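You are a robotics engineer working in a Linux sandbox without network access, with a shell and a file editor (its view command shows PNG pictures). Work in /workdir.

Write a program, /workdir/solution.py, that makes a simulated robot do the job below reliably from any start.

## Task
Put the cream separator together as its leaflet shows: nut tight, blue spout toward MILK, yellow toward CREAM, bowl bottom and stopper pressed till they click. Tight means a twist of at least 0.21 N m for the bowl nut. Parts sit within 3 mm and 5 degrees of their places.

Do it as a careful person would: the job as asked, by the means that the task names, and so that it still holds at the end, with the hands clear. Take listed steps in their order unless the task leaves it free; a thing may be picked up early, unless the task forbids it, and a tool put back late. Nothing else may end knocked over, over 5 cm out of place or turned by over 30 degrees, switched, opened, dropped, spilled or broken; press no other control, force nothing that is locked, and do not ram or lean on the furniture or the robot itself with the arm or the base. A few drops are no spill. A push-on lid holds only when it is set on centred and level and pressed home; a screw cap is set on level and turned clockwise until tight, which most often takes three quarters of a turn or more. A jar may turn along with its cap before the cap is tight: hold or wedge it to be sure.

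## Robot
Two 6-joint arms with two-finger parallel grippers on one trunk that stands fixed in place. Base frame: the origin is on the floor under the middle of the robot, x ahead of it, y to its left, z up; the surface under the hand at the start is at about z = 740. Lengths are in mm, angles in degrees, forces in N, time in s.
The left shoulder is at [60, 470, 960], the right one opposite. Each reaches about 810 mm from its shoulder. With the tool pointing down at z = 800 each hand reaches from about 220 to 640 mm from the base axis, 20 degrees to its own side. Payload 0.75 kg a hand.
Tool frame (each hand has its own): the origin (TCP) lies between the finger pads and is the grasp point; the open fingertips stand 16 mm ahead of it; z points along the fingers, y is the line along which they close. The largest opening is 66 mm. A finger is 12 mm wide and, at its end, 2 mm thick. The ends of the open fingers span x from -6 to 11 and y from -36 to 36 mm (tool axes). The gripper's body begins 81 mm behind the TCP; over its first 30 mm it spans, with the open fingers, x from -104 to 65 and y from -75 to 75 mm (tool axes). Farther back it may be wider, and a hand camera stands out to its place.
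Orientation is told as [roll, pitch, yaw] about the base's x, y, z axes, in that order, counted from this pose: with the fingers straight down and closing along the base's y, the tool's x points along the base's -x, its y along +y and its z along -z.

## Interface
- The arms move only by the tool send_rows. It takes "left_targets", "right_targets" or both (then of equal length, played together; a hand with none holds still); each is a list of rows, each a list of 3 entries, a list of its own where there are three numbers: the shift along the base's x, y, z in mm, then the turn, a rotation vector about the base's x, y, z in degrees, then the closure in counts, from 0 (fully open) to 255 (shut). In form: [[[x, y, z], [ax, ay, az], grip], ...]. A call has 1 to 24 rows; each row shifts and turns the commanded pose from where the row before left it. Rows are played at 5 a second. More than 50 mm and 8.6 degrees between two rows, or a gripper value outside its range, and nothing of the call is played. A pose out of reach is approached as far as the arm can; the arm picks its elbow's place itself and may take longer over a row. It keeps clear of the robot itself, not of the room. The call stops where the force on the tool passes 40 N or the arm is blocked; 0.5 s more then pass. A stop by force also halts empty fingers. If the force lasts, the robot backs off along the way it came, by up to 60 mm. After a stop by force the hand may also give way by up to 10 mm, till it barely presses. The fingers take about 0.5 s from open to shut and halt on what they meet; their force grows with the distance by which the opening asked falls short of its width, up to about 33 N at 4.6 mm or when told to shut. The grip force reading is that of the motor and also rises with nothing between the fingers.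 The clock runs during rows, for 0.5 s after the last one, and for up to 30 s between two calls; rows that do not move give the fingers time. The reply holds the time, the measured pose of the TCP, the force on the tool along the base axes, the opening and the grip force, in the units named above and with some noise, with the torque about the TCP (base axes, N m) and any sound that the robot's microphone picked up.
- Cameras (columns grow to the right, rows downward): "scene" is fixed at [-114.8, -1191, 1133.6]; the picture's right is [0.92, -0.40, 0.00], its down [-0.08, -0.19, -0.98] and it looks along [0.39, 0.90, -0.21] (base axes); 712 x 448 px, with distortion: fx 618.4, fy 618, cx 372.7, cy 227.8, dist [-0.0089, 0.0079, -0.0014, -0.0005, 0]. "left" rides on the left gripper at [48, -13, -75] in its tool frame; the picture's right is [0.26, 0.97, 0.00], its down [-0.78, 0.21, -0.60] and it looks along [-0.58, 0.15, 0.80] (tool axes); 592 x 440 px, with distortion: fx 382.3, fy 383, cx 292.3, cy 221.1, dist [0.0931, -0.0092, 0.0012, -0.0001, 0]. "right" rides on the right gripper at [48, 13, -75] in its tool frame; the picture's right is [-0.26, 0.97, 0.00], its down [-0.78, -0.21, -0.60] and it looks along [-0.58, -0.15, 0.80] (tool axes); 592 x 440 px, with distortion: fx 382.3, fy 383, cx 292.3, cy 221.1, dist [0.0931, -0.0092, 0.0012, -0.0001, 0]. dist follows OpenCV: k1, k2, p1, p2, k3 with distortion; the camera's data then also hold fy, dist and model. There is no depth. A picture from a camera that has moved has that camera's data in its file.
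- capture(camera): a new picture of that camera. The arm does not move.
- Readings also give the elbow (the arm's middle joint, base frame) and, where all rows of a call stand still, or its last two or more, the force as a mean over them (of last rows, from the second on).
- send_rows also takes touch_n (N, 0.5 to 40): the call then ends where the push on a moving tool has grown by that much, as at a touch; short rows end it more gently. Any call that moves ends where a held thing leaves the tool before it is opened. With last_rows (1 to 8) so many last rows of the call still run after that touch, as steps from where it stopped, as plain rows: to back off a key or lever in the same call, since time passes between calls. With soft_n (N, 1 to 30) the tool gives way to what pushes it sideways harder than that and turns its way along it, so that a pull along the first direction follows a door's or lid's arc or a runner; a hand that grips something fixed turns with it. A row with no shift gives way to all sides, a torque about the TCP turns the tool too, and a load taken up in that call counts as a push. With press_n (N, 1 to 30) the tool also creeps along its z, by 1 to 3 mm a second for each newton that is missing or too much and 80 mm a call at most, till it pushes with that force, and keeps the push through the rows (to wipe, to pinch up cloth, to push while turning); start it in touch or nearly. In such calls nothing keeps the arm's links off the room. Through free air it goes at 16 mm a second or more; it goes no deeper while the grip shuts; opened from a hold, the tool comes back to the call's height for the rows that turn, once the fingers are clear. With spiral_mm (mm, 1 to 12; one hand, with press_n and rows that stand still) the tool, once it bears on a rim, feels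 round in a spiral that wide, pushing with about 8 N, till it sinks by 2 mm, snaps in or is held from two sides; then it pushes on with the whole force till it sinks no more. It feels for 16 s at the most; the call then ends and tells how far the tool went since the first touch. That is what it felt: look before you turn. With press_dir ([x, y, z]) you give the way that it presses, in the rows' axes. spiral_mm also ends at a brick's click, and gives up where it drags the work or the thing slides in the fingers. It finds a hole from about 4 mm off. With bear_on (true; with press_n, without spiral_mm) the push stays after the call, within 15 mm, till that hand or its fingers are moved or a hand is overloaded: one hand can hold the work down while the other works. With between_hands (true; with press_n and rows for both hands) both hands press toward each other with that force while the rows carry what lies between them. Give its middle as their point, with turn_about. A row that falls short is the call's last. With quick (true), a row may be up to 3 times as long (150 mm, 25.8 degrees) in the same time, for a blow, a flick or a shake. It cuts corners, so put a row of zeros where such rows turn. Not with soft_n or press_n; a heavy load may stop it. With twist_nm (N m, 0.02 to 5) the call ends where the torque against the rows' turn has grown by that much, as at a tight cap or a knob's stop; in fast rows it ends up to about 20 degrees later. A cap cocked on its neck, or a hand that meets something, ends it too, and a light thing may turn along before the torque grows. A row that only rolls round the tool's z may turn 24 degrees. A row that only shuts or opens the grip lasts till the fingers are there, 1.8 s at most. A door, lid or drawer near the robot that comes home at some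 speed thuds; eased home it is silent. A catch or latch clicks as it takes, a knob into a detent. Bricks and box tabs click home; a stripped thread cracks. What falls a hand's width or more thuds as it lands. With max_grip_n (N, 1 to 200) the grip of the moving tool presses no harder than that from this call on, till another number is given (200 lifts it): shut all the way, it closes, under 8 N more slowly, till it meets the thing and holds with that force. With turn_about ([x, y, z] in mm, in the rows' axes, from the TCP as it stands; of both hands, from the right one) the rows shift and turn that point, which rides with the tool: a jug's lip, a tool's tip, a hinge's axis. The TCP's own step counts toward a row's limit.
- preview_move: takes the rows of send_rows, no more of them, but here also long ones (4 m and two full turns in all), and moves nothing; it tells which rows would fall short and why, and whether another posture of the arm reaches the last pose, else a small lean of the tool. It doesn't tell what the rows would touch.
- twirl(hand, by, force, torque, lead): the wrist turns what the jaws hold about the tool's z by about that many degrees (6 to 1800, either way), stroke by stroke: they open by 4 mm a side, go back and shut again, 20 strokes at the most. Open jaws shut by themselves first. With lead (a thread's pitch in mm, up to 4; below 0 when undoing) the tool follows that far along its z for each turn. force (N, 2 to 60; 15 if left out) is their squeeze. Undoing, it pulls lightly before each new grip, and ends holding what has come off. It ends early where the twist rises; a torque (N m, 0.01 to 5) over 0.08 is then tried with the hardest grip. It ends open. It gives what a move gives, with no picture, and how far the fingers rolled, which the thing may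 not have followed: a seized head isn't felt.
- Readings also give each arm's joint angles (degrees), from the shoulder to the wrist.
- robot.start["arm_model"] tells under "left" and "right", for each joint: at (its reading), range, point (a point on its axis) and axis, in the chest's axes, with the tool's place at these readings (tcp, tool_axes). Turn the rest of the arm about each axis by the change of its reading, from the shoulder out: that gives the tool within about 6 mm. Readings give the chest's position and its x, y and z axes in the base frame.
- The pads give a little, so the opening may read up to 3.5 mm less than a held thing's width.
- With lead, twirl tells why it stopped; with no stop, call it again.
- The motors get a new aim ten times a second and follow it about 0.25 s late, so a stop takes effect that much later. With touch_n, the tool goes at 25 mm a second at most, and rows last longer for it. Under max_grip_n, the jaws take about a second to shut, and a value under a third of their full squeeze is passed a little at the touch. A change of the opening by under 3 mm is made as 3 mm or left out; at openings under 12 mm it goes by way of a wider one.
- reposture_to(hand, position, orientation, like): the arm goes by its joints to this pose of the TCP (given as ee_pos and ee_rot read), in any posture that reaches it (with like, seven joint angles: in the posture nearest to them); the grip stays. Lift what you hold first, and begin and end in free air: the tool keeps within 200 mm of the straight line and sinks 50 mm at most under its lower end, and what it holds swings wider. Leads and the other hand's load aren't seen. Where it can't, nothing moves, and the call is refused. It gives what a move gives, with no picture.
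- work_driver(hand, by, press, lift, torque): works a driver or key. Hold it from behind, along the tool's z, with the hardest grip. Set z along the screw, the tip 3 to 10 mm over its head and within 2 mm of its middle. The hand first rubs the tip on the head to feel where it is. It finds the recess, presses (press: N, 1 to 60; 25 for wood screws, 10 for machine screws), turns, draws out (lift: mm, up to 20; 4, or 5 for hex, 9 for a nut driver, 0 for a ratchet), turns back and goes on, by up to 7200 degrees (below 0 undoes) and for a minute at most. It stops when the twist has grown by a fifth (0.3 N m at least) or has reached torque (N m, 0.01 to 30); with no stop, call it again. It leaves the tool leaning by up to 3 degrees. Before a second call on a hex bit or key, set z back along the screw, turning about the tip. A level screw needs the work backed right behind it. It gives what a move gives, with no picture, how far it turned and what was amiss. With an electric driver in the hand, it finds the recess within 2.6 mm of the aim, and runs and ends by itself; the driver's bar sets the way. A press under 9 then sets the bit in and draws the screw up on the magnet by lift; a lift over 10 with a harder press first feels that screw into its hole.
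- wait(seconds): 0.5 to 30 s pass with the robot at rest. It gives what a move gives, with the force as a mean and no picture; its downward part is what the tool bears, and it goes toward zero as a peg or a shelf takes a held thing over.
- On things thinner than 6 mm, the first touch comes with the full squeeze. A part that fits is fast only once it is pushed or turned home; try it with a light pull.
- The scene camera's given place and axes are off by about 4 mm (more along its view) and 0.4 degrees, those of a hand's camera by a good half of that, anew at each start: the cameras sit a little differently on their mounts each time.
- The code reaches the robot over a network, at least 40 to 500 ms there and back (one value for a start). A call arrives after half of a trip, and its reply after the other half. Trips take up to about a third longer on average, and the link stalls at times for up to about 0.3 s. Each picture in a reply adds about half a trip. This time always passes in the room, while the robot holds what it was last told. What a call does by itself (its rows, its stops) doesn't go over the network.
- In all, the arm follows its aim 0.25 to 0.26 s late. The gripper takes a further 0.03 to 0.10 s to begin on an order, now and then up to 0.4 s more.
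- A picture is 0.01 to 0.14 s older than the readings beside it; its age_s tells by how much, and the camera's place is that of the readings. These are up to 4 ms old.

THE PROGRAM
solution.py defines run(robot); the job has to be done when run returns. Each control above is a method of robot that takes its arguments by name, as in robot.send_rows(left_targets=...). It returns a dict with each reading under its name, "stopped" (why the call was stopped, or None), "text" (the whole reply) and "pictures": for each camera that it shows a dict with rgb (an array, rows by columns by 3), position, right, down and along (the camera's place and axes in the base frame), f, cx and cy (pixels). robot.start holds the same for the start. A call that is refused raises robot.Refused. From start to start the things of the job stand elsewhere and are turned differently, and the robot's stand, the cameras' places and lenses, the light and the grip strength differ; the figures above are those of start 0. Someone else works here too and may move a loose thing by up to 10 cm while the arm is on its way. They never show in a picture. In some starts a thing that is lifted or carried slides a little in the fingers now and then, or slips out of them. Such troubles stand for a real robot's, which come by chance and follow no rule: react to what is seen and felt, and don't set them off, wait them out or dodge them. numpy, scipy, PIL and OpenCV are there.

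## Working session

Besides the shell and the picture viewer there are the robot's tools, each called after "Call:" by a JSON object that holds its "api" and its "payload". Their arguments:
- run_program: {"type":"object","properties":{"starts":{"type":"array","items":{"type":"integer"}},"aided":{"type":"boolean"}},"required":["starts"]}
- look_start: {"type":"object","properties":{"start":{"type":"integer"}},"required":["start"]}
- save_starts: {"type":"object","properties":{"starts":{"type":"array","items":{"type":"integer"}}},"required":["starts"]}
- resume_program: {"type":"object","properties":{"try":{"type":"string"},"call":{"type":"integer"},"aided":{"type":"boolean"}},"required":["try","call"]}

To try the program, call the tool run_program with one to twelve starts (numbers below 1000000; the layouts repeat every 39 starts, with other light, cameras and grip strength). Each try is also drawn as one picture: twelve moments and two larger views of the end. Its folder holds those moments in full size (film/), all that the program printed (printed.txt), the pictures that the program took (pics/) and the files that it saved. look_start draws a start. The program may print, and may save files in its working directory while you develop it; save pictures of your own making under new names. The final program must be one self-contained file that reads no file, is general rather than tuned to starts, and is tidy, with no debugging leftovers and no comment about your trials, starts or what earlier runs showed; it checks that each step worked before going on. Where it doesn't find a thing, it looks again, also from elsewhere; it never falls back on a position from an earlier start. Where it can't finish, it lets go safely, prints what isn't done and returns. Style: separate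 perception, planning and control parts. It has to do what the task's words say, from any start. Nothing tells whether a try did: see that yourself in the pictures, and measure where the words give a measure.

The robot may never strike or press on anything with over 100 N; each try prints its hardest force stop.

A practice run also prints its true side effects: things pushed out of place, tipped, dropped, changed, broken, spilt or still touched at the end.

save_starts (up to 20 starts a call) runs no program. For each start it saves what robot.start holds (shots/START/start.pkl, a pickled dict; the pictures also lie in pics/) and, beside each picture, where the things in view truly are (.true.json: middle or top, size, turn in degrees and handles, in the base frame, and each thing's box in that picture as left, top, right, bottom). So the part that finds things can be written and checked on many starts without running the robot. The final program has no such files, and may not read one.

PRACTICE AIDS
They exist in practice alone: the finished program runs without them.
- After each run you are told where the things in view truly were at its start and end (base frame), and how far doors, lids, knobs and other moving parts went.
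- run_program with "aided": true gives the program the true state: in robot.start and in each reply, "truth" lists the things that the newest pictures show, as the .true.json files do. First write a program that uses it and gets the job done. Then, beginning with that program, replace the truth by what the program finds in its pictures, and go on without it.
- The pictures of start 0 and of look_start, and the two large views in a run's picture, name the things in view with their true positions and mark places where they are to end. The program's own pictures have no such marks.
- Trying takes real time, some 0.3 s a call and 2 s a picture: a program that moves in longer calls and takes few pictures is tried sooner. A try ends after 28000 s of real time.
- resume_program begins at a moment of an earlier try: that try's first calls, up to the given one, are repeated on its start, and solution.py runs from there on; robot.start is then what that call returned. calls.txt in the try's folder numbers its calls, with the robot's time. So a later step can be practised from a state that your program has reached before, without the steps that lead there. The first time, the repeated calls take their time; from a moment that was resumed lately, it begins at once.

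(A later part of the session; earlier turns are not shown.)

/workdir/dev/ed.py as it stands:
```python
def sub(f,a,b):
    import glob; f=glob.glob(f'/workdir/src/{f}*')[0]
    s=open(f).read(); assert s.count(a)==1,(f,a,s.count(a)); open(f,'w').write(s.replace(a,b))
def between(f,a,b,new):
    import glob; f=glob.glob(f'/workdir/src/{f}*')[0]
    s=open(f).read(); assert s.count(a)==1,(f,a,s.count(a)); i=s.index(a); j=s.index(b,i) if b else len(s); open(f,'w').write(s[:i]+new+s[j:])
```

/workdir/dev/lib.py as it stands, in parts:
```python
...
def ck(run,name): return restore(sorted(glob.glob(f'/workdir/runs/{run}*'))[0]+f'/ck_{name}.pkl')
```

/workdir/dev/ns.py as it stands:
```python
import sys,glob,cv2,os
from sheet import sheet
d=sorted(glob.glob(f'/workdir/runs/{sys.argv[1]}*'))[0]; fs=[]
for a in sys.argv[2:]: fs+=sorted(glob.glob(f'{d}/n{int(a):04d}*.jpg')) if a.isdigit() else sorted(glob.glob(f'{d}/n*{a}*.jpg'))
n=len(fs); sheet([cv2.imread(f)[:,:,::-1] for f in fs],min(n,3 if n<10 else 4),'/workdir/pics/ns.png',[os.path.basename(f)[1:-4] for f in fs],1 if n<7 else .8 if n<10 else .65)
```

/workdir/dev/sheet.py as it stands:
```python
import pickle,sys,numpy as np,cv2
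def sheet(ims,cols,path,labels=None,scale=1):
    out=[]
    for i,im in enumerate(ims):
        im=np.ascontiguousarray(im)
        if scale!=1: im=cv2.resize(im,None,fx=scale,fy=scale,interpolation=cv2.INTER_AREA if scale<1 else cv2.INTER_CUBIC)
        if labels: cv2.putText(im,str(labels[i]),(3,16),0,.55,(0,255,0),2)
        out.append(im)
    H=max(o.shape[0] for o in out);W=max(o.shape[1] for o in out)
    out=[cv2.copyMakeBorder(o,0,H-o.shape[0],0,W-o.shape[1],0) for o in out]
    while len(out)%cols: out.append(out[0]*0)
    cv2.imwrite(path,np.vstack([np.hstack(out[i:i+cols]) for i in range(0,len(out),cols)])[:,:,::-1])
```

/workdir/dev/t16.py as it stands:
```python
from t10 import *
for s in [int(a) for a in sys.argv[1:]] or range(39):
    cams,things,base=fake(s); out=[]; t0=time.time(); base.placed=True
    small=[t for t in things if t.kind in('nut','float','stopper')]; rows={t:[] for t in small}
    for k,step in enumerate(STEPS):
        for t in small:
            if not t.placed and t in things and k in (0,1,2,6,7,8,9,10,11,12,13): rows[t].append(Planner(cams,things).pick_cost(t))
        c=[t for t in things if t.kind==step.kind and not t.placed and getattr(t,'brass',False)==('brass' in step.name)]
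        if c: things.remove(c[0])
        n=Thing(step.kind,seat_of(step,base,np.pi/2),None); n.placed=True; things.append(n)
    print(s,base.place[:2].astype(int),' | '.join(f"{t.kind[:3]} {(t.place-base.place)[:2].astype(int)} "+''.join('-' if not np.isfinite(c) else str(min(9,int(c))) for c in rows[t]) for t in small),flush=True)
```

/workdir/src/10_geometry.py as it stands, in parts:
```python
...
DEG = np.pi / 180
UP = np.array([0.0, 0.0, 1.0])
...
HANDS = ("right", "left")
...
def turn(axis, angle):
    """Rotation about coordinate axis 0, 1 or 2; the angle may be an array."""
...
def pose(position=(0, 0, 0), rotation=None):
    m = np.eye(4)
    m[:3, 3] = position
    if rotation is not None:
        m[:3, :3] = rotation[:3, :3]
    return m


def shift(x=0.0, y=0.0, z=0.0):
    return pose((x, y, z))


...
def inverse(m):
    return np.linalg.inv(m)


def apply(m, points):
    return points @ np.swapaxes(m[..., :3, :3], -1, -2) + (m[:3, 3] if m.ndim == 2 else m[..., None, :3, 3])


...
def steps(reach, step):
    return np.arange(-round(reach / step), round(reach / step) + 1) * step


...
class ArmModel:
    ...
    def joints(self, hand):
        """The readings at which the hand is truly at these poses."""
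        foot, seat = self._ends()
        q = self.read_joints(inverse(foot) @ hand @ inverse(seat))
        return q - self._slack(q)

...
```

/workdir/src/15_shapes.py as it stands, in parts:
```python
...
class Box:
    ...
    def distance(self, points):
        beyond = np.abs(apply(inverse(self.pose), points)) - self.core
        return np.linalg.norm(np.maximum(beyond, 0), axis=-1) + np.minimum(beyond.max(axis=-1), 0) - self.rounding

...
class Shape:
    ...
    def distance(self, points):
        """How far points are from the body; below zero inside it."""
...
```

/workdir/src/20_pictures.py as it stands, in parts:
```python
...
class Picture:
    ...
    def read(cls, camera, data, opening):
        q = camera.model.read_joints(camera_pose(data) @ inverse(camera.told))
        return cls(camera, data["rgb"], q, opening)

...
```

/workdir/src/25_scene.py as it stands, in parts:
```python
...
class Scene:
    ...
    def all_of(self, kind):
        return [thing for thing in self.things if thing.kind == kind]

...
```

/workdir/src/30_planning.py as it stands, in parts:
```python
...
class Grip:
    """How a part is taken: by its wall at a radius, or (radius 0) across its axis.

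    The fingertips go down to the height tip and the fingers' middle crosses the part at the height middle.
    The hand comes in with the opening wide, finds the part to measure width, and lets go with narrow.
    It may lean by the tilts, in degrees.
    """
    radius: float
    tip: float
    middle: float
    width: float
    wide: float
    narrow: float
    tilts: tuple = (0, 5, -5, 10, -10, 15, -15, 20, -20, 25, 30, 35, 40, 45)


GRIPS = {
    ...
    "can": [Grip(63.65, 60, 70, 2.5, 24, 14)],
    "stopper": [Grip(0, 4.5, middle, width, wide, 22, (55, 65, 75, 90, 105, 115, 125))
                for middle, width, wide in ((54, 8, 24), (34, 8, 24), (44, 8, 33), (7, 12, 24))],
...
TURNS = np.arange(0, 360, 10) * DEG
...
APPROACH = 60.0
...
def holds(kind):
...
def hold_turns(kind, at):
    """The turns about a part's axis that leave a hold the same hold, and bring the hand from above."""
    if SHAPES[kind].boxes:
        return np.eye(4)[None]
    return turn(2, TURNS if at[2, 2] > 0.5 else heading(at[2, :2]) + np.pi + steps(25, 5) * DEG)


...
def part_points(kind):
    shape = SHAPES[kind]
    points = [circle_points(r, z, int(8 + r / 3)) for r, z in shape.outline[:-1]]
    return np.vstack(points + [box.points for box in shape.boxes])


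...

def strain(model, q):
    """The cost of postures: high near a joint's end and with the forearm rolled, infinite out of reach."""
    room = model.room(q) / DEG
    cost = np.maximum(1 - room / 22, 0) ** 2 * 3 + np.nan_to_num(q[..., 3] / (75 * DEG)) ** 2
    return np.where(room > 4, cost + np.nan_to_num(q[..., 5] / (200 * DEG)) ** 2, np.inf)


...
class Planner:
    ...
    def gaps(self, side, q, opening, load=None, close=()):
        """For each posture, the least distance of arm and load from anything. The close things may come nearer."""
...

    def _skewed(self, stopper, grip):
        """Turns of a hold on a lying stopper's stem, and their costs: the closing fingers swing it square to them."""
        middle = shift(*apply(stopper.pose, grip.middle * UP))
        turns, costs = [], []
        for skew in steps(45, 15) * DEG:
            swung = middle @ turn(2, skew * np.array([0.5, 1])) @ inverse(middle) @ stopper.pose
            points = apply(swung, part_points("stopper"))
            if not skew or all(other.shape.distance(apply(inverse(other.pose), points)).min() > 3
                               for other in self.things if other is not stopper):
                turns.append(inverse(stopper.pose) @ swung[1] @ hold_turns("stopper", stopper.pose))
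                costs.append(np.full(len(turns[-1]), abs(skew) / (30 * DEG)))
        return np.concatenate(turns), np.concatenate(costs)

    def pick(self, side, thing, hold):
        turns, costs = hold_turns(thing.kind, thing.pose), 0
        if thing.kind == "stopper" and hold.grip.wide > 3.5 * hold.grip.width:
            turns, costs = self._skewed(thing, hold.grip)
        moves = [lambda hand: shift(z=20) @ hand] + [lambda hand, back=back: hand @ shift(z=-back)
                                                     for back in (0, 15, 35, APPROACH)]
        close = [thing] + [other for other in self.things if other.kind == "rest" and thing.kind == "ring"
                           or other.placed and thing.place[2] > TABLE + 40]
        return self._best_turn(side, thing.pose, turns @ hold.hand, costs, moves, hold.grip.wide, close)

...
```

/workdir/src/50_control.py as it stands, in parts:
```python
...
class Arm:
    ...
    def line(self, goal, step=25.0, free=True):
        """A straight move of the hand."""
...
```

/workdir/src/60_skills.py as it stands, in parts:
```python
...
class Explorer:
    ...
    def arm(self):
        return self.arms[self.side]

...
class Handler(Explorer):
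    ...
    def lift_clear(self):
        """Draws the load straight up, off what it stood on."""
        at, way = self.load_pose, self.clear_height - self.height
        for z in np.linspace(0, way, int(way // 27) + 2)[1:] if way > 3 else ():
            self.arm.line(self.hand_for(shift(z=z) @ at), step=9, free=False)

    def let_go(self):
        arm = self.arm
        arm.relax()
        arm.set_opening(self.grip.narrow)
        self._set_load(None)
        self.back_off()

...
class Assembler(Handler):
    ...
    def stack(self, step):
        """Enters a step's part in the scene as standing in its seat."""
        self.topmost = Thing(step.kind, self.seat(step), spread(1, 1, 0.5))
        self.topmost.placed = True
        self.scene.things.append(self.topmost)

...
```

```bash
cd /workdir; export OMP_NUM_THREADS=1; python - <<'E'
exec(open('dev/ed.py').read())
between('30','''    "stopper": [Grip(0, 4.5, middle, width, wide, 22''','''}

TURNS''','''    "stopper": [Grip(0, 4.5, middle, width, wide, width + 12, (55, 65, 75, 90, 105, 115, 125), skew)
                for middle, width, wide, skew in ((54, 8, 24, 0), (34, 8, 24, 0), (44, 8, 33, 45), (83, 18.4, 29, 30))],
''')
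sub('30','''    It may lean by the tilts, in degrees.
''','''    It may lean by the tilts, and stand askew to a lying part by up to skew, in degrees.
''')
sub('30','''20, -20, 25, 30, 35, 40, 45)
''','''20, -20, 25, 30, 35, 40, 45)
    skew: float = 0
''')
sub('30','steps(25, 5) * DEG)','steps(30, 5) * DEG)')
between('30','    def _skewed(','    def pick(','''    def _skewed(self, stopper, grip):
        """Turns of a hold on a lying stopper, and their costs: the closing fingers swing it square to them."""
        middle = shift(*apply(stopper.pose, grip.middle * UP))

        def room(poses):
            points = apply(poses, part_points("stopper"))
            return np.array([other.shape.distance(apply(inverse(other.pose), points)).min()
                             for other in self.things if other is not stopper])

        turns, costs, needed = [], [], np.minimum(room(stopper.pose) - 1.5, 3)
        for skew in steps(grip.skew, 15) * DEG:
            swung = middle @ turn(2, skew * np.array([0.5, 1])) @ inverse(middle) @ stopper.pose
            if (room(swung) > needed).all():
                turns.append(inverse(stopper.pose) @ swung[1] @ hold_turns("stopper", stopper.pose))
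                costs.append(np.full(len(turns[-1]), abs(skew) / (30 * DEG)))
        return np.concatenate(turns), np.concatenate(costs)

''')
sub('30','''if thing.kind == "stopper" and hold.grip.wide > 3.5 * hold.grip.width:''','''if hold.grip.skew:''')
E
cat > dev/t42.py <<'E'
from lib import *
run=sys.argv[1]
for k in (0,1,2,6,7,8,9,10):
    w=ck(run,f'step{k}')
    st=w.scene.all_of('stopper')[0]
    p=w.planner
    res=[]
    for side in HANDS:
        for h in holds('stopper'):
            hand,c=p.pick(side,st,h)
            if np.isfinite(c): res.append((round(float(c+h.cost),1),side,h.grip.middle,round(np.arccos(-h.hand[2,2])/DEG),round(np.arcsin(hand[2,1])/DEG)))
    print(k,sorted(res)[:6])
E
cd dev; python t42.py 026_start103; cd ..; time python dev/t16.py 1 8 11 13 17 18 25 34 38
```

```text
0 []
1 []
2 []
6 []
7 []
8 []
9 []
10 []
1 [420 -50] flo [ 161 -174] 000000000 | nut [-62  59] 01112 | sto [103 -13] 33333344444
8 [470 -50] flo [ 137 -237] 000000000 | nut [148 377] 00000 | sto [185  55] 3---55-----
11 [ 420 -200] flo [ 114 -103] 000000000 | nut [121  22] 00000 | sto [51 74] 2222222222-
13 [420   0] flo [97 60] 111222222 | nut [-35 325] 00000 | sto [177  -7] 66666666666
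17 [ 470 -200] flo [  69 -244] 000000000 | nut [ 26 324] 00000 | sto [88 44] 3333446----
18 [ 420 -100] flo [-27 159] 000000000 | nut [-78  28] 00012 | sto [132 124] 24445555555
25 [ 470 -150] flo [139 -17] 222222333 | nut [156  56] 55555 | sto [23  9] 122366-----
34 [ 470 -150] flo [81 69] 255------ | nut [146  57] 5555- | sto [  94 -198] 11111111111
38 [420 -50] flo [ 241 -318] 111111111 | nut [-71 -41] 02225 | sto [-94   9] -----------
real	2m25.683s
user	2m25.591s
sys	0m0.040s
```

```bash
cd /workdir; export OMP_NUM_THREADS=1; cat > dev/t43.py <<'E'
from lib import *
w=ck('026_start103','step0')
st=w.scene.all_of('stopper')[0]
p=w.planner; side='right'; model=w.cameras[side].model
for h in holds('stopper'):
    if h.grip.middle!=83 or np.arccos(-h.hand[2,2])>80*DEG: continue
    turns,costs=p._skewed(st,h.grip)
    hands=st.pose@turns@h.hand
    ms=[shift(z=20)@hands]+[hands@shift(z=-b) for b in (0,15,35,60)]
    q=model.joints(np.stack(ms,axis=1))
    s=strain(model,q).max(axis=1)
    g=np.array([p.gaps(side,qq,h.grip.wide,close=[st]) if np.isfinite(ss) else np.full(5,-99.) for qq,ss in zip(q,s)])
    k=g.min(1).argmax(); k2=g[:,1:].min(1).argmax()
    print(round(np.arccos(-h.hand[2,2])/DEG),len(turns),k,g[k],k2,g[k2])
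E
cd dev; python t43.py
```

```text
55 39 29 [ 2.34  2.15  9.37 17.87 31.61] 0 [ 2.12  5.37  6.32 12.62 23.93]
55 39 29 [ 2.1   2.31  8.82 17.79 31.61] 29 [ 2.1   2.31  8.82 17.79 31.61]
65 39 0 [ 3.23  6.35 11.5  18.69 32.57] 0 [ 3.23  6.35 11.5  18.69 32.57]
65 39 15 [ 2.79  3.11  8.33 15.83 29.57] 0 [ 2.57  5.09 10.62 18.6  32.57]
75 39 2 [ 1.12  0.57  6.08 13.34 26.47] 2 [ 1.12  0.57  6.08 13.34 26.47]
75 39 2 [ 0.32 -0.38  5.28 13.11 26.47] 2 [ 0.32 -0.38  5.28 13.11 26.47]
```

```bash
cd /workdir; cat src/10_geometry.py | sed -n 1,130p
```

```text
import itertools
from dataclasses import dataclass, field
from functools import cache, cached_property

import cv2
import numpy as np
from scipy import fft, ndimage, special
from scipy.sparse.csgraph import dijkstra
from scipy.spatial.transform import Rotation

DEG = np.pi / 180
UP = np.array([0.0, 0.0, 1.0])
TABLE = 740.0
HANDS = ("right", "left")


class Trouble(Exception):
    """A step did not work out; the text says what was seen or felt."""


# ======================================================================================
# Geometry: poses are 4 x 4 matrices in mm, angles are radians
# ======================================================================================

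def unit(v):
    return v / np.maximum(np.linalg.norm(v, axis=-1, keepdims=True), 1e-12)


def turn(axis, angle):
    """Rotation about coordinate axis 0, 1 or 2; the angle may be an array."""
    angle = np.asarray(angle, float)
    i, j = (axis + 1) % 3, (axis + 2) % 3
    m = np.zeros(angle.shape + (4, 4))
    m[..., axis, axis] = m[..., 3, 3] = 1
    m[..., i, i] = m[..., j, j] = np.cos(angle)
    m[..., j, i] = np.sin(angle)
    m[..., i, j] = -m[..., j, i]
    return m


def pose(position=(0, 0, 0), rotation=None):
    m = np.eye(4)
    m[:3, 3] = position
    if rotation is not None:
        m[:3, :3] = rotation[:3, :3]
    return m


def shift(x=0.0, y=0.0, z=0.0):
    return pose((x, y, z))


def from_rotvec(v):
    return Rotation.from_rotvec(v).as_matrix()


def to_rotvec(m):
    return Rotation.from_matrix(m[..., :3, :3]).as_rotvec()


def small_pose(twist):
    return pose(twist[:3], from_rotvec(twist[3:]))


def inverse(m):
    return np.linalg.inv(m)


def apply(m, points):
    return points @ np.swapaxes(m[..., :3, :3], -1, -2) + (m[:3, 3] if m.ndim == 2 else m[..., None, :3, 3])


def nudged(m, twist):
    """The pose shifted, and turned about its own origin, along the outer axes; the twist may be a stack."""
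    twist = np.asarray(twist, float)
    moved = np.tile(m, twist.shape[:-1] + (1, 1))
    moved[..., :3, :3] = from_rotvec(twist[..., 3:]) @ m[:3, :3]
    moved[..., :3, 3] += twist[..., :3]
    return moved


def twist_grid(x=0, y=0, z=0, about_x=0, about_y=0, about_z=0):
    """All twists that combine the given values."""
    return np.stack(np.meshgrid(x, y, z, about_x, about_y, about_z), axis=-1).reshape(-1, 6).astype(float)


def spread(across, up, tilt, spin=0.001):
    """The size of a twist's six parts, from mm and degrees."""
    return np.array([across, across, up, tilt * DEG, tilt * DEG, spin * DEG])


def steps(reach, step):
    return np.arange(-round(reach / step), round(reach / step) + 1) * step


def difference(a, b):
    """The twist that nudges b onto a."""
    return np.r_[a[:3, 3] - b[:3, 3], to_rotvec(a[:3, :3] @ b[:3, :3].T)]


def aimed(m, axis):
    """The pose turned the shortest way so that its z lies along the axis."""
    normal = np.cross(m[:3, 2], axis)
    angle = np.arctan2(np.linalg.norm(normal), m[:3, 2] @ axis)
    return nudged(m, np.r_[0, 0, 0, unit(normal) * angle])


def lean(m):
    return np.arccos(np.clip(m[2, 2], -1, 1))


def heading(v):
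    return np.arctan2(v[1], v[0])


def wrap(angle):
    return (angle + np.pi) % (2 * np.pi) - np.pi


def orthonormal(m):
    u, _, v = np.linalg.svd(m)
    return u @ v


def pointing_down(yaw=0.0, tilt=0.0):
    """A hand that faces along yaw, with its fingers tilted from straight down towards that side."""
    return turn(2, yaw) @ turn(1, np.pi - tilt)


# ======================================================================================
```

```bash
cd /workdir; cat src/20_pictures.py; sed -n 130,250p src/10_geometry.py
```

```text
# ======================================================================================
# Perception: one picture
# ======================================================================================

def camera_pose(data):
    return pose(data["position"], orthonormal(np.array([data["right"], data["down"], data["along"]]).T))


def sample(image, pixels):
    """The image's values at places between its pixels."""
    flat = np.nan_to_num(pixels.reshape(-1, 2)).astype(np.float32)
    sheet = np.resize(flat, (len(flat) // 1024 + 1, 1024, 2))
    values = cv2.remap(image, sheet, None, cv2.INTER_LINEAR, borderMode=cv2.BORDER_CONSTANT)
    return values.reshape(-1, *image.shape[2:])[:len(flat)].reshape(*pixels.shape[:-1], *image.shape[2:])


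def grain(tone, usable, blur):
    """Per pixel: how clear an edge is there, up to 1, times the cosine and sine of twice its normal's angle."""
    dx, dy = cv2.Sobel(tone, -1, 1, 0) / 8, cv2.Sobel(tone, -1, 0, 1) / 8
    tensor = np.dstack([(dx * dx - dy * dy).sum(2), 2 * (dx * dy).sum(2)])
    tensor *= (usable / (np.linalg.norm(tensor, axis=2) + 25))[..., None]
    return cv2.GaussianBlur(tensor, (0, 0), blur)


class Camera:
    """A hand camera: its lens, its place as the robot tells it, and its true place in the hand frame."""

    def __init__(self, model, data, tool):
        self.model = model
        self.focal, self.centre = np.array([data["f"], data["fy"]]), np.array([data["cx"], data["cy"]])
        self.distortion = data["dist"]
        self.told = inverse(tool) @ camera_pose(data)
        self.mount = inverse(FINGERTIPS) @ self.told

    def pixels(self, points):
        """Where points of the camera's frame show in the picture."""
        k1, k2, p1, p2, _ = self.distortion
        depth = np.maximum(points[..., 2], 1.0)
        x, y = points[..., 0] / depth, points[..., 1] / depth
        r = np.minimum(x * x + y * y, 3)
        k = 1 + k1 * r + k2 * r * r
        return np.stack([x * k + 2 * p1 * x * y + p2 * (r + 2 * x * x),
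                         y * k + 2 * p2 * x * y + p1 * (r + 2 * y * y)], axis=-1) * self.focal + self.centre

    def find_mount(self, pictures):
        """Sets the camera's place by the fingers, in the mean of pictures that were taken with one opening."""
        mean = Picture(self, np.mean([p.rgb for p in pictures], axis=0), pictures[0].q, None)
        hand, fingers = self.model.hand_pose(mean.q), finger_shape(pictures[0].opening)
        found = mean.fit(fingers, hand, spread(3, 3, 0.3, 0.3), twist_grid(*[steps(13, 1)] * 3))
        if found is None or found.support < 0.5:
            raise Trouble("a hand camera doesn't show its fingers")
        self.mount = inverse(found.relative)


@dataclass
class Sighting:
    """A shape's pose as one picture shows it, with the weight of that along the base frame's axes."""
    camera: Camera
    q: np.ndarray
    relative: np.ndarray
    weight: np.ndarray
    support: float
    share: float
    colour: np.ndarray = None

    @property
    def in_hand(self):
        return self.camera.mount @ self.relative

    @property
    def pose(self):
        return self.camera.model.hand_pose(self.q) @ self.in_hand


class Picture:
    def __init__(self, camera, rgb, q, opening):
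        self.camera, self.rgb, self.q, self.opening = camera, rgb.astype(np.float32), q, opening
        self.tone = cv2.GaussianBlur(16 * np.sqrt(self.rgb + 8), (0, 0), 0.7)

    @classmethod
    def read(cls, camera, data, opening):
        q = camera.model.read_joints(camera_pose(data) @ inverse(camera.told))
        return cls(camera, data["rgb"], q, opening)

    @property
    def eye(self):
        return self.camera.model.hand_pose(self.q) @ self.camera.mount

    @cached_property
    def usable(self):
        """1 where neither the fingers nor the picture's border are."""
        mask = np.ones(self.rgb.shape[:2], np.uint8)
        if self.opening is not None:
            for tip, root in apply(inverse(self.camera.mount), finger_corners(self.opening)):
                corners = np.concatenate([tip + (root - tip) * s for s in np.linspace(0, 1, 12)])
                pixels = self.camera.pixels(corners[corners[:, 2] > 8])
                cv2.fillConvexPoly(mask, cv2.convexHull(np.rint(pixels).astype(np.int32)), 0)
        return cv2.erode(mask, np.ones((7, 7)), borderValue=0).astype(np.float32)

    @cached_property
    def grain(self):
        return grain(self.tone, self.usable, 1.2)

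    def pixels(self, points):
        return self.camera.pixels(apply(inverse(self.eye), points))

    def shows(self, points, others=()):
        """Which points are in the picture and not behind a finger or one of the other things."""
        eye = self.eye[:3, 3]
        seen = sample(self.usable, self.pixels(points)) > 0.5
        for other in others:
            if seen.any():
                local = inverse(other.pose)
                seen[seen] = ~other.shape.hides(apply(local, points[seen]), apply(local, eye))
        return seen

    def _trace(self, points, directions, relative):
        """Pixels and edge normals of a contour, for one or many poses in the camera's frame."""
        pixels = self.camera.pixels(apply(relative, points))
        along = unit(self.camera.pixels(apply(relative, points + 0.2 * directions)) - pixels)
        return pixels, along[..., ::-1] * [1, -1]

    def agreement(self, points, directions, poses):
        """For each pose, how well the picture's edges run along the contour."""
        if len(poses) > 500:
            return np.concatenate([self.agreement(points, directions, half) for half in np.array_split(poses, 2)])
        pixels, normals = self._trace(points, directions, inverse(self.eye) @ poses)
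        field = sample(self.grain, pixels)
        x, y = normals[..., 0], normals[..., 1]
        return (field[..., 0] * (x * x - y * y) + field[..., 1] * 2 * x * y).sum(axis=-1) / max(len(points), 1)

    def _edges(self, pixels, normals, window):
        """The offset along each normal, and the clearness, of the best edge within the window."""
        offsets = np.arange(-window - 1, window + 1.01, 0.5)
        line, along = pixels[:, None] + offsets[:, None] * normals[:, None], normals[:, None, ::-1] * [1, -1]
        left, middle, right = (sample(self.tone, line + k * along) for k in (-1, 0, 1))
        profile = (left + middle + right) / 3
        slope = np.linalg.norm(profile[:, 2:] - profile[:, :-2], axis=2)
        before, here, after = slope[:, :-2], slope[:, 1:-1], slope[:, 2:]
        sideways = np.linalg.norm(right - left, axis=2)[:, 2:-2] / 2
        clear = ((here >= after) & (here > before)) * here ** 2 / (here ** 2 + 4 * sideways ** 2 + 36)
        best = np.arange(len(pixels)), (clear * np.exp(-2 * (offsets[2:-2] / window) ** 2)).argmax(axis=1)
        peak = 0.25 * (before - after)[best] / np.minimum((before - 2 * here + after)[best], -1e-6)
        return offsets[2:-2][best[1]] + np.clip(peak, -0.5, 0.5), clear[best]

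    def contour(self, shape, at, spacing, others=None, **which):
        """The shape's contour with points some pixels apart, and the share of it that the picture shows."""
        eye = apply(inverse(at), self.eye[:3, 3])
        step = spacing * np.linalg.norm(eye - [0, 0, shape.height / 2]) / self.camera.focal[0]
        points, directions = shape.contour(eye, step, **which)
        seen = self.shows(apply(at, points), others or ())
        share = seen.sum() / max(len(seen), 1)
        return (points, directions, share) if others is None else (points[seen], directions[seen], share)

    def fit(self, shape, guess, spread, tries=None, others=(), **which):
        """Lays a shape's contour on the picture's edges, from the best of the tried twists of the guess.

        The spread says how far the truth may be from that. Returns None where too little is in view.
        """
        if tries is not None:
            points, directions, _ = self.contour(shape, guess, 9, **which)
            poses = nudged(guess, tries)
            guess = poses[self.agreement(points, directions, poses).argmax()]
        at, eye = guess, self.eye
        prior = np.diag(1 / np.square(spread))
        for windows in ((4, 4, 3), (3, 2.5, 2.5)):
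            points, directions, share = self.contour(shape, at, 3, others, **which)
            if len(points) < 12:
                return None
            for window in windows:
                relative = inverse(eye) @ at
                pixels, normals = self._trace(points, directions, relative)
                offsets, clear = self._edges(pixels, normals, window)
                seen = apply(relative, points)
                scaled = normals * self.camera.focal / seen[:, 2:]
                push = np.c_[scaled, -(scaled * seen[:, :2]).sum(1) / seen[:, 2]] @ eye[:3, :3].T
                rows = np.c_[push, np.cross(points @ at[:3, :3].T, push)]
                trust = clear / (1 + (offsets / (0.22 * window)) ** 2)
                weight = rows.T @ (trust[:, None] * rows)
                pull = rows.T @ (trust * offsets) - prior @ difference(at, guess)
                at = nudged(at, np.linalg.solve(weight + prior, pull))
        support = float(np.mean(clear / (1 + (offsets / 0.9) ** 4)))
        return Sighting(self.camera, self.q, inverse(eye) @ at, weight, support, share)

    def turn_scores(self, shape, at, angles, others=()):
        """For each turn of the pose about its axis, how clearly the picture shows the shape's boxes there."""
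        scores = []
        for sector in np.array_split(angles, int(np.ptp(angles) / (15 * DEG)) + 1):
            points, directions, _ = self.contour(shape, at @ turn(2, sector.mean()), 3, others, rims=False)
            scores.append(self.agreement(points, directions, at @ turn(2, sector)) * min(len(points) / 30, 1))
        return np.concatenate(scores)

    def turned_to_fit(self, shape, at):
        """The pose, turned a little about its axis to where the shape's boxes show; None if they don't."""
        angles = steps(20, 0.25) * DEG
        scores = self.turn_scores(shape, at, angles)
        return at @ turn(2, angles[scores.argmax()]) if scores.max() > np.median(scores) + 0.22 else None

    def colour(self, points, others=()):
        """The median colour at those of the points that the picture shows, or None."""
        points = points[self.shows(points, others)]
        return np.median(sample(self.rgb, self.pixels(points)), axis=0) if len(points) > 2 else None


class Plan:
    """A picture redrawn as its camera would see it if it looked straight down: level circles are round in it."""

    SIZE = 448

    def __init__(self, picture):
        eye = picture.eye
        self.eye, self.height = eye[:3, 3], eye[2, 3] - TABLE
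        self.cell = self.height / 260
        middle = self.eye[:2] + eye[:2, 2] * self.height / max(-eye[2, 2], 0.5)
        self.corner = middle - self.cell * self.SIZE / 2
        self.cells = np.dstack(np.meshgrid(*[np.arange(self.SIZE)] * 2)).astype(np.float32)
        self.pixels = picture.pixels(np.dstack([self.corner + self.cell * self.cells, np.full([self.SIZE] * 2, TABLE)]))
        field = grain(sample(picture.tone, self.pixels), sample(picture.usable, self.pixels), 0.8)
        across, down = np.meshgrid(*[2 * np.pi * fft.fftfreq(self.SIZE)] * 2)
        self.wave = np.hypot(across, down).astype(np.float32)
        self.spectrum = (fft.fft2(field[..., 0] + 1j * field[..., 1])
                         * np.exp(-2j * np.arctan2(down, across))).astype(np.complex64)

    def at_height(self, image, z):
        """An image of the plan, sampled where the points at height z above the table's cells show."""
        eye, scale = (self.eye[:2] - self.corner) / self.cell, self.height / (self.height - z)
        return sample(image, eye + (self.cells - eye) * scale)

    def circle(self, radius, z):
        """For each cell: how well the edges run along a circle at that height above it."""
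        phase = np.arange(0, 4.5, 0.002) * radius * self.height / (self.height - z) / self.cell
        kernel = special.jv(2, phase).astype(np.float32)[np.rint(self.wave / 0.002).astype(int)]
        return self.at_height(np.ascontiguousarray(-fft.ifft2(self.spectrum * kernel).real), z)

    def peaks(self, score, least, count):
        """The places of a score's highest peaks."""
        rows, columns = np.nonzero((score == cv2.dilate(score, np.ones((15, 15)))) & (score > least))
        best = np.argsort(-score[rows, columns])[:count]
        return self.corner + self.cell * np.c_[columns, rows][best]
# ======================================================================================
# Arm model
# ======================================================================================

FINGERTIPS = shift(4.0, 0.0, 16.0)


class ArmModel:
    """Kinematics of one arm: as its motors read it, and corrected by what its camera has seen.

    The hand frame has the tool's axes and its origin midway between the fingertips' ends. The errors are:
    shift (3) and tilt (2) of the arm's foot, joint zeros (6), sag of three joints, and the hand's seat (6).
    """

    SPREAD = np.r_[8, 8, 6, np.array([0.6, 0.6, 0.7, 1, 1, 2.5, 2.5, 2.5, 0.3, 0.3, 0.3]) * DEG,
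                   0.7, 0.7, 0.7, np.full(3, 0.3 * DEG)]
    SAGGING = [1, 2, 4]

    def __init__(self, description, chest):
        points = np.array(description["point"]) + chest
        upper = points[3] - points[1]
        self.shoulder = points[1]
        self.upper = np.linalg.norm(upper)
        self.fore = np.linalg.norm(points[5] - points[3])
        self.tool = np.linalg.norm(description["tcp"] + chest - points[5])
        ahead = unit((points[5] - points[1]) * [1, 1, 0])
        self.crank = np.arctan2(upper @ ahead, upper[2]) - description["at"][1] * DEG
        self.limits = np.delete(np.array(description["range"]), 2, axis=0) * DEG
        self.errors = np.zeros(len(self.SPREAD))

    def frames(self, q):
        """The frames of the six joints and of the tool, as read."""
        waist = pose(self.shoulder) @ turn(2, q[..., 0])
        shoulder = waist @ turn(1, q[..., 1])
        upper = shift(self.upper * np.sin(self.crank), 0, self.upper * np.cos(self.crank))
        elbow = shoulder @ upper @ turn(1, q[..., 2])
        forearm = elbow @ shift(z=self.fore) @ turn(2, q[..., 3])
        wrist = forearm @ turn(1, q[..., 4])
        flange = wrist @ turn(2, q[..., 5])
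        return waist, shoulder, elbow, forearm, wrist, flange, flange @ shift(z=self.tool)

    def read_pose(self, q):
        return self.frames(q)[-1]

    def read_joints(self, tool):
        """Joint angles for tool poses, with the elbow up and the wrist bent down; NaN out of reach."""
        wrist = tool[..., :3, 3] - self.tool * tool[..., :3, 2] - self.shoulder
        out, span = np.hypot(wrist[..., 0], wrist[..., 1]), np.linalg.norm(wrist, axis=-1)
        slope = np.arctan2(out, wrist[..., 2])
        with np.errstate(invalid="ignore"):
            upper = slope - np.arccos((span ** 2 + self.upper ** 2 - self.fore ** 2) / (2 * span * self.upper))
            fore = slope + np.arccos((span ** 2 + self.fore ** 2 - self.upper ** 2) / (2 * span * self.fore))
        waist = np.arctan2(wrist[..., 1], wrist[..., 0])
        m = turn(1, -fore) @ turn(2, -waist) @ tool
        return np.stack([waist, upper - self.crank, fore - upper + self.crank,
                         np.arctan2(m[..., 1, 2], m[..., 0, 2]), np.arccos(np.clip(m[..., 2, 2], -1, 1)),
                         np.arctan2(m[..., 2, 1], -m[..., 2, 0])], axis=-1)

    def loads(self, q):
        """Gravity's torque on shoulder, elbow and wrist, each as a share of about its largest."""
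        upper, fore = np.sin(q[..., 1] + self.crank), q[..., 1] + q[..., 2]
        hand = np.sin(fore) * np.cos(q[..., 4]) + np.cos(fore) * np.sin(q[..., 4]) * np.cos(q[..., 3])
        return np.stack([upper + 0.65 * np.sin(fore) + 0.15 * hand, np.sin(fore) + 0.25 * hand, hand], axis=-1)

    def _slack(self, q):
        slack = np.zeros(q.shape) + self.errors[5:11]
        slack[..., self.SAGGING] += self.errors[11:14] * self.loads(q)
        return slack

    def _ends(self):
        foot = pose(self.shoulder) @ small_pose(np.r_[self.errors[:5], 0]) @ pose(-self.shoulder)
        return foot, FINGERTIPS @ small_pose(self.errors[14:])

    def hand_pose(self, q):
        """Where the hand truly is at these readings."""
        foot, seat = self._ends()
        return foot @ self.read_pose(q + self._slack(q)) @ seat

    def joints(self, hand):
        """The readings at which the hand is truly at these poses."""
        foot, seat = self._ends()
        q = self.read_joints(inverse(foot) @ hand @ inverse(seat))
        return q - self._slack(q)

    def joint_twists(self, q):
        """Per joint: the motion of the point at the base frame's origin, and the turn, per radian."""
        frames = self.frames(q)
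        axes = np.stack([f[..., :3, k] for f, k in zip(frames, (2, 1, 1, 2, 1, 2))], axis=-2)
        points = np.stack([f[..., :3, 3] for f in frames[:6]], axis=-2)
        return np.concatenate([np.cross(points, axes), axes], axis=-1)

    def jacobian(self, q, point):
        twists = self.joint_twists(q)
        return np.c_[twists[:, :3] + np.cross(twists[:, 3:], point), twists[:, 3:]].T

    def error_twists(self, q):
        """The same for each of the model's errors, for a stack of postures."""
        joints, hand = self.joint_twists(q + self._slack(q)), self.hand_pose(q)
        twists = np.zeros((len(q), len(self.errors), 6))
        twists[:, :3, :3] = np.eye(3)
        twists[:, 3:5] = np.c_[np.cross(self.shoulder, np.eye(3)[:2]), np.eye(3)[:2]]
        twists[:, 5:11] = joints
        twists[:, 11:14] = joints[:, self.SAGGING] * self.loads(q)[..., None]
        axes = np.swapaxes(hand[:, :3, :3], 1, 2)
        twists[:, 14:17, :3] = axes
        twists[:, 17:] = np.concatenate([np.cross(hand[:, None, :3, 3], axes), axes], axis=-1)
        return twists

    def room(self, q):
        """The least angle left to a joint's end, to the stretched elbow or to the straight wrist."""
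        low, high = self.limits.T.copy()
        low[2], low[4] = self.crank + 8 * DEG, 8 * DEG
        return np.nan_to_num(np.minimum(q - low, high - q).min(axis=-1), nan=-1.0)
```

```bash
cd /workdir; export OMP_NUM_THREADS=1; python - <<'E'
exec(open('dev/ed.py').read())
sub('30','''def strain(model, q):''','''def lifted(hand, at, height):
    """The hand's pose once it has lifted a part from a pose: straight up, or a lying one partly towards the wrist."""
    way = UP - hand[..., :3, 2] * (at[2, 2] < 0.5)
    moved = hand.copy()
    moved[..., :3, 3] += height * way / way[..., 2:]
    return moved


def strain(model, q):''')
sub('30','''        moves = [lambda hand: shift(z=20) @ hand] + [lambda hand, back=back: hand @ shift(z=-back)
                                                     for back in (0, 15, 35, APPROACH)]
''','''        moves = [lambda hand: lifted(hand, thing.pose, 20)]
        moves += [lambda hand, back=back: hand @ shift(z=-back) for back in (0, 15, 35, APPROACH)]
''')
between('60','''        """Draws the load straight up''','''    def let_go''','''        """Draws the load up, off what it stood on."""
        hand, at, way = self.arm.pose, self.load_pose, self.clear_height - self.height
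        for z in np.linspace(0, way, int(way // 27) + 2)[1:] if way > 3 else ():
            self.arm.line(lifted(hand, at, z), step=9, free=False)

''')
E
cd dev; python t42.py 026_start103; cd ..; python dev/ns.py 026_start88 142 145 147 150 ; grep -n "" runs/026_start88/notes.txt | sed -n '/==== rubber/,$p' | head -60
```

```text
0 [(7.0, 'right', 83, 65, 25), (7.2, 'right', 83, 55, 25), (7.9, 'right', 83, 65, -25)]
1 [(6.9, 'right', 83, 65, 25), (7.0, 'right', 83, 55, 25)]
2 [(6.9, 'right', 83, 65, 25), (7.1, 'right', 83, 55, 25)]
6 [(7.1, 'right', 83, 65, 25), (7.3, 'right', 83, 55, 25)]
7 [(7.1, 'right', 83, 65, 25), (7.3, 'right', 83, 55, 25)]
8 [(7.0, 'right', 83, 55, 25), (7.0, 'right', 83, 65, 25)]
9 []
10 []
37:[84] ==== rubber ring 
38:[84] plan direct=4.13 relay=0.05 side=right tilt=20.00
39:[84] move kind=ring start=[307.06 149.7  749.14] to=[290.87 -10.56 740.  ] side=left cost=0.03
40:[87] before grip there=True fresh=True s=0.77 share=0.48 off=[-0.04  0.06  0.1   0.18 -0.04 -0.  ] votes=0.00
41:[90] before grip there=True fresh=True s=0.67 share=0.36 off=[-0.29  0.06  0.32 -0.07 -0.17  0.  ] votes=0.00
42:[94] at grip miss=[ 0.28  0.15 -0.93  0.01  0.03  0.22]
43:[95] closed miss=[ 0.71  0.05 -0.63 -0.06 -0.03  0.33] opening=3.00 width=5.10 f=[ 1.1 -1.7 -0.3]
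44:[97] held scores=[0.71 0.68] moved=[-0.12  1.51  0.18 -0.48 -0.2   0.  ]
45:[99] held scores=[0.75 0.72] moved=[ 0.05 -0.03 -0.04  0.01 -0.14  0.  ]
46:[102] in miss=[-0.1  -0.39  0.68 -0.    0.14  0.09] f=[-2.6  5.8  3.9]
47:[109] plan direct=0.02 relay=False side=right tilt=0.00
48:[112] before grip there=True fresh=True s=0.91 share=0.52 off=[-0.43 -0.38  0.25 -0.27 -0.02  0.  ] votes=0.00
49:[115] before grip there=True fresh=True s=0.87 share=0.36 off=[ 0.13  0.35  0.25 -0.15  0.15  0.  ] votes=0.00
50:[120] at grip miss=[-0.6   0.24 -1.16 -0.    0.13 -0.02]
51:[121] closed miss=[-0.73  1.21 -0.68  0.26  0.23  0.18] opening=3.60 width=5.10 f=[2.3 4.3 0.3]
52:[123] held scores=[0.72 0.7 ] moved=[ 0.42  3.07 -0.48  0.58  0.57  0.  ]
53:[125] held scores=[0.71 0.68] moved=[-0.   -0.03  0.01  0.02 -0.06 -0.  ]
54:[126] down z=168.00 miss=[-0.13  0.59  2.33  0.07 -0.06 -0.2 ] f=[-0.8 -0.1  1.8]
55:[127] down z=141.00 miss=[ 1.08  0.33  0.17  0.14 -0.14 -0.16] f=[0.2 0.8 1.4]
56:[128] down z=119.00 miss=[ 0.24 -0.14  0.31  0.15 -0.14 -0.04] f=[1.5 0.9 1.3]
57:[129] down z=97.00 miss=[ 0.67 -0.01 -0.3   0.02 -0.11 -0.01] f=[-0.5 -0.1  1.1]
58:[130] held scores=[0.51 0.48] moved=[ 0.14  0.07  0.01  0.28 -1.2   0.  ]
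59:[134] entry miss=[ 0.06 -0.52 -0.27  0.    0.09  0.18] f=[ 3.6  3.8 -0.4]
60:[142] near support=0.69 share=0.28 off=[ 1.23 -0.18 -0.05 -0.   -0.07  0.  ]
61:[142] near support=0.76 share=0.38 off=[-0.04 -0.33  5.91  5.87 -1.39  0.  ]
62:[142] seated off=[-0.04 -0.33  5.91  5.88 -1.4  -0.  ]
63:[145] near support=0.52 share=0.52 off=[ 0.49 -0.73 -0.14  0.02  0.05 -0.  ]
64:[145] near support=0.57 share=0.83 off=[-0.25 -0.31  7.04  2.23 -0.25  0.  ]
65:[145] seated off=[-0.25 -0.31  7.04  2.23 -0.25 -0.  ]
66:[150] poked z=85.27 miss=[ 0.14  3.75 -5.25  0.77 -0.51 -0.04] f=[0.9 1.9 4.7]
67:[155] near support=0.38 share=0.32 off=[ 2.24 -1.54 -0.38  0.05 -0.    0.  ]
68:[155] near support=0.36 share=0.39 off=[ 1.97 -1.75  2.21 -2.08  1.82  0.  ]
69:[155] seated off=None
70:[158] near support=0.41 share=0.56 off=[ 0.52  1.26 -0.26  0.01  0.02 -0.  ]
71:[158] near support=0.36 share=0.68 off=[ 0.47  1.2   2.01  1.72  0.6  -0.  ]
72:[158] seated off=None
73:[160] near support=0.30 share=0.53 off=[ 0.71  0.84  0.18  0.08 -0.06  0.  ]
74:[160] near support=0.37 share=0.53 off=[ 2.95  0.89 -0.33  1.86  0.16 -0.  ]
75:[160] seated off=None
76:[160] TROUBLE why=the part doesn't show in its seat
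77:[162] near support=0.25 share=0.56 off=[ 1.97  1.28  0.28  0.13  0.   -0.  ]
78:[162] near support=0.37 share=0.50 off=[ 2.92  0.92 -0.04  2.37  0.5  -0.  ]
79:[162] seated off=None
80:[164] near support=0.35 share=0.61 off=[-0.04 -0.04 -0.28 -0.03  0.11  0.  ]
81:[164] near support=0.42 share=0.58 off=[ 0.3   1.84  0.25  3.93  1.84 -0.  ]
82:[164] seated off=None
83:[166] near support=0.37 share=0.60 off=[-0.33  0.69 -0.18  0.01 -0.01  0.  ]
84:[166] near support=0.34 share=0.62 off=[-0.44  0.66  1.06 -0.85  0.5   0.  ]
85:[166] seated off=None
86:[166] gone kind=holder s=0.25 share=0.63
87:[166] search missing=['ring', 'holder'] spot=[305. -95. 745.]
88:[168] searched missing=['ring']
89:[168] search missing=['ring'] spot=[ 505. -170.  745.]
90:[170] searched missing=['ring']
91:[170] search missing=['ring'] spot=[380. -20. 745.]
92:[172] searched missing=['ring']
93:[172] search missing=['ring'] spot=[ 380. -220.  745.]
94:[174] searched missing=['ring']
95:[174] search missing=['ring'] spot=[ 380. -370.  745.]
96:[176] gone kind=yellow s=0.05 share=0.85
```

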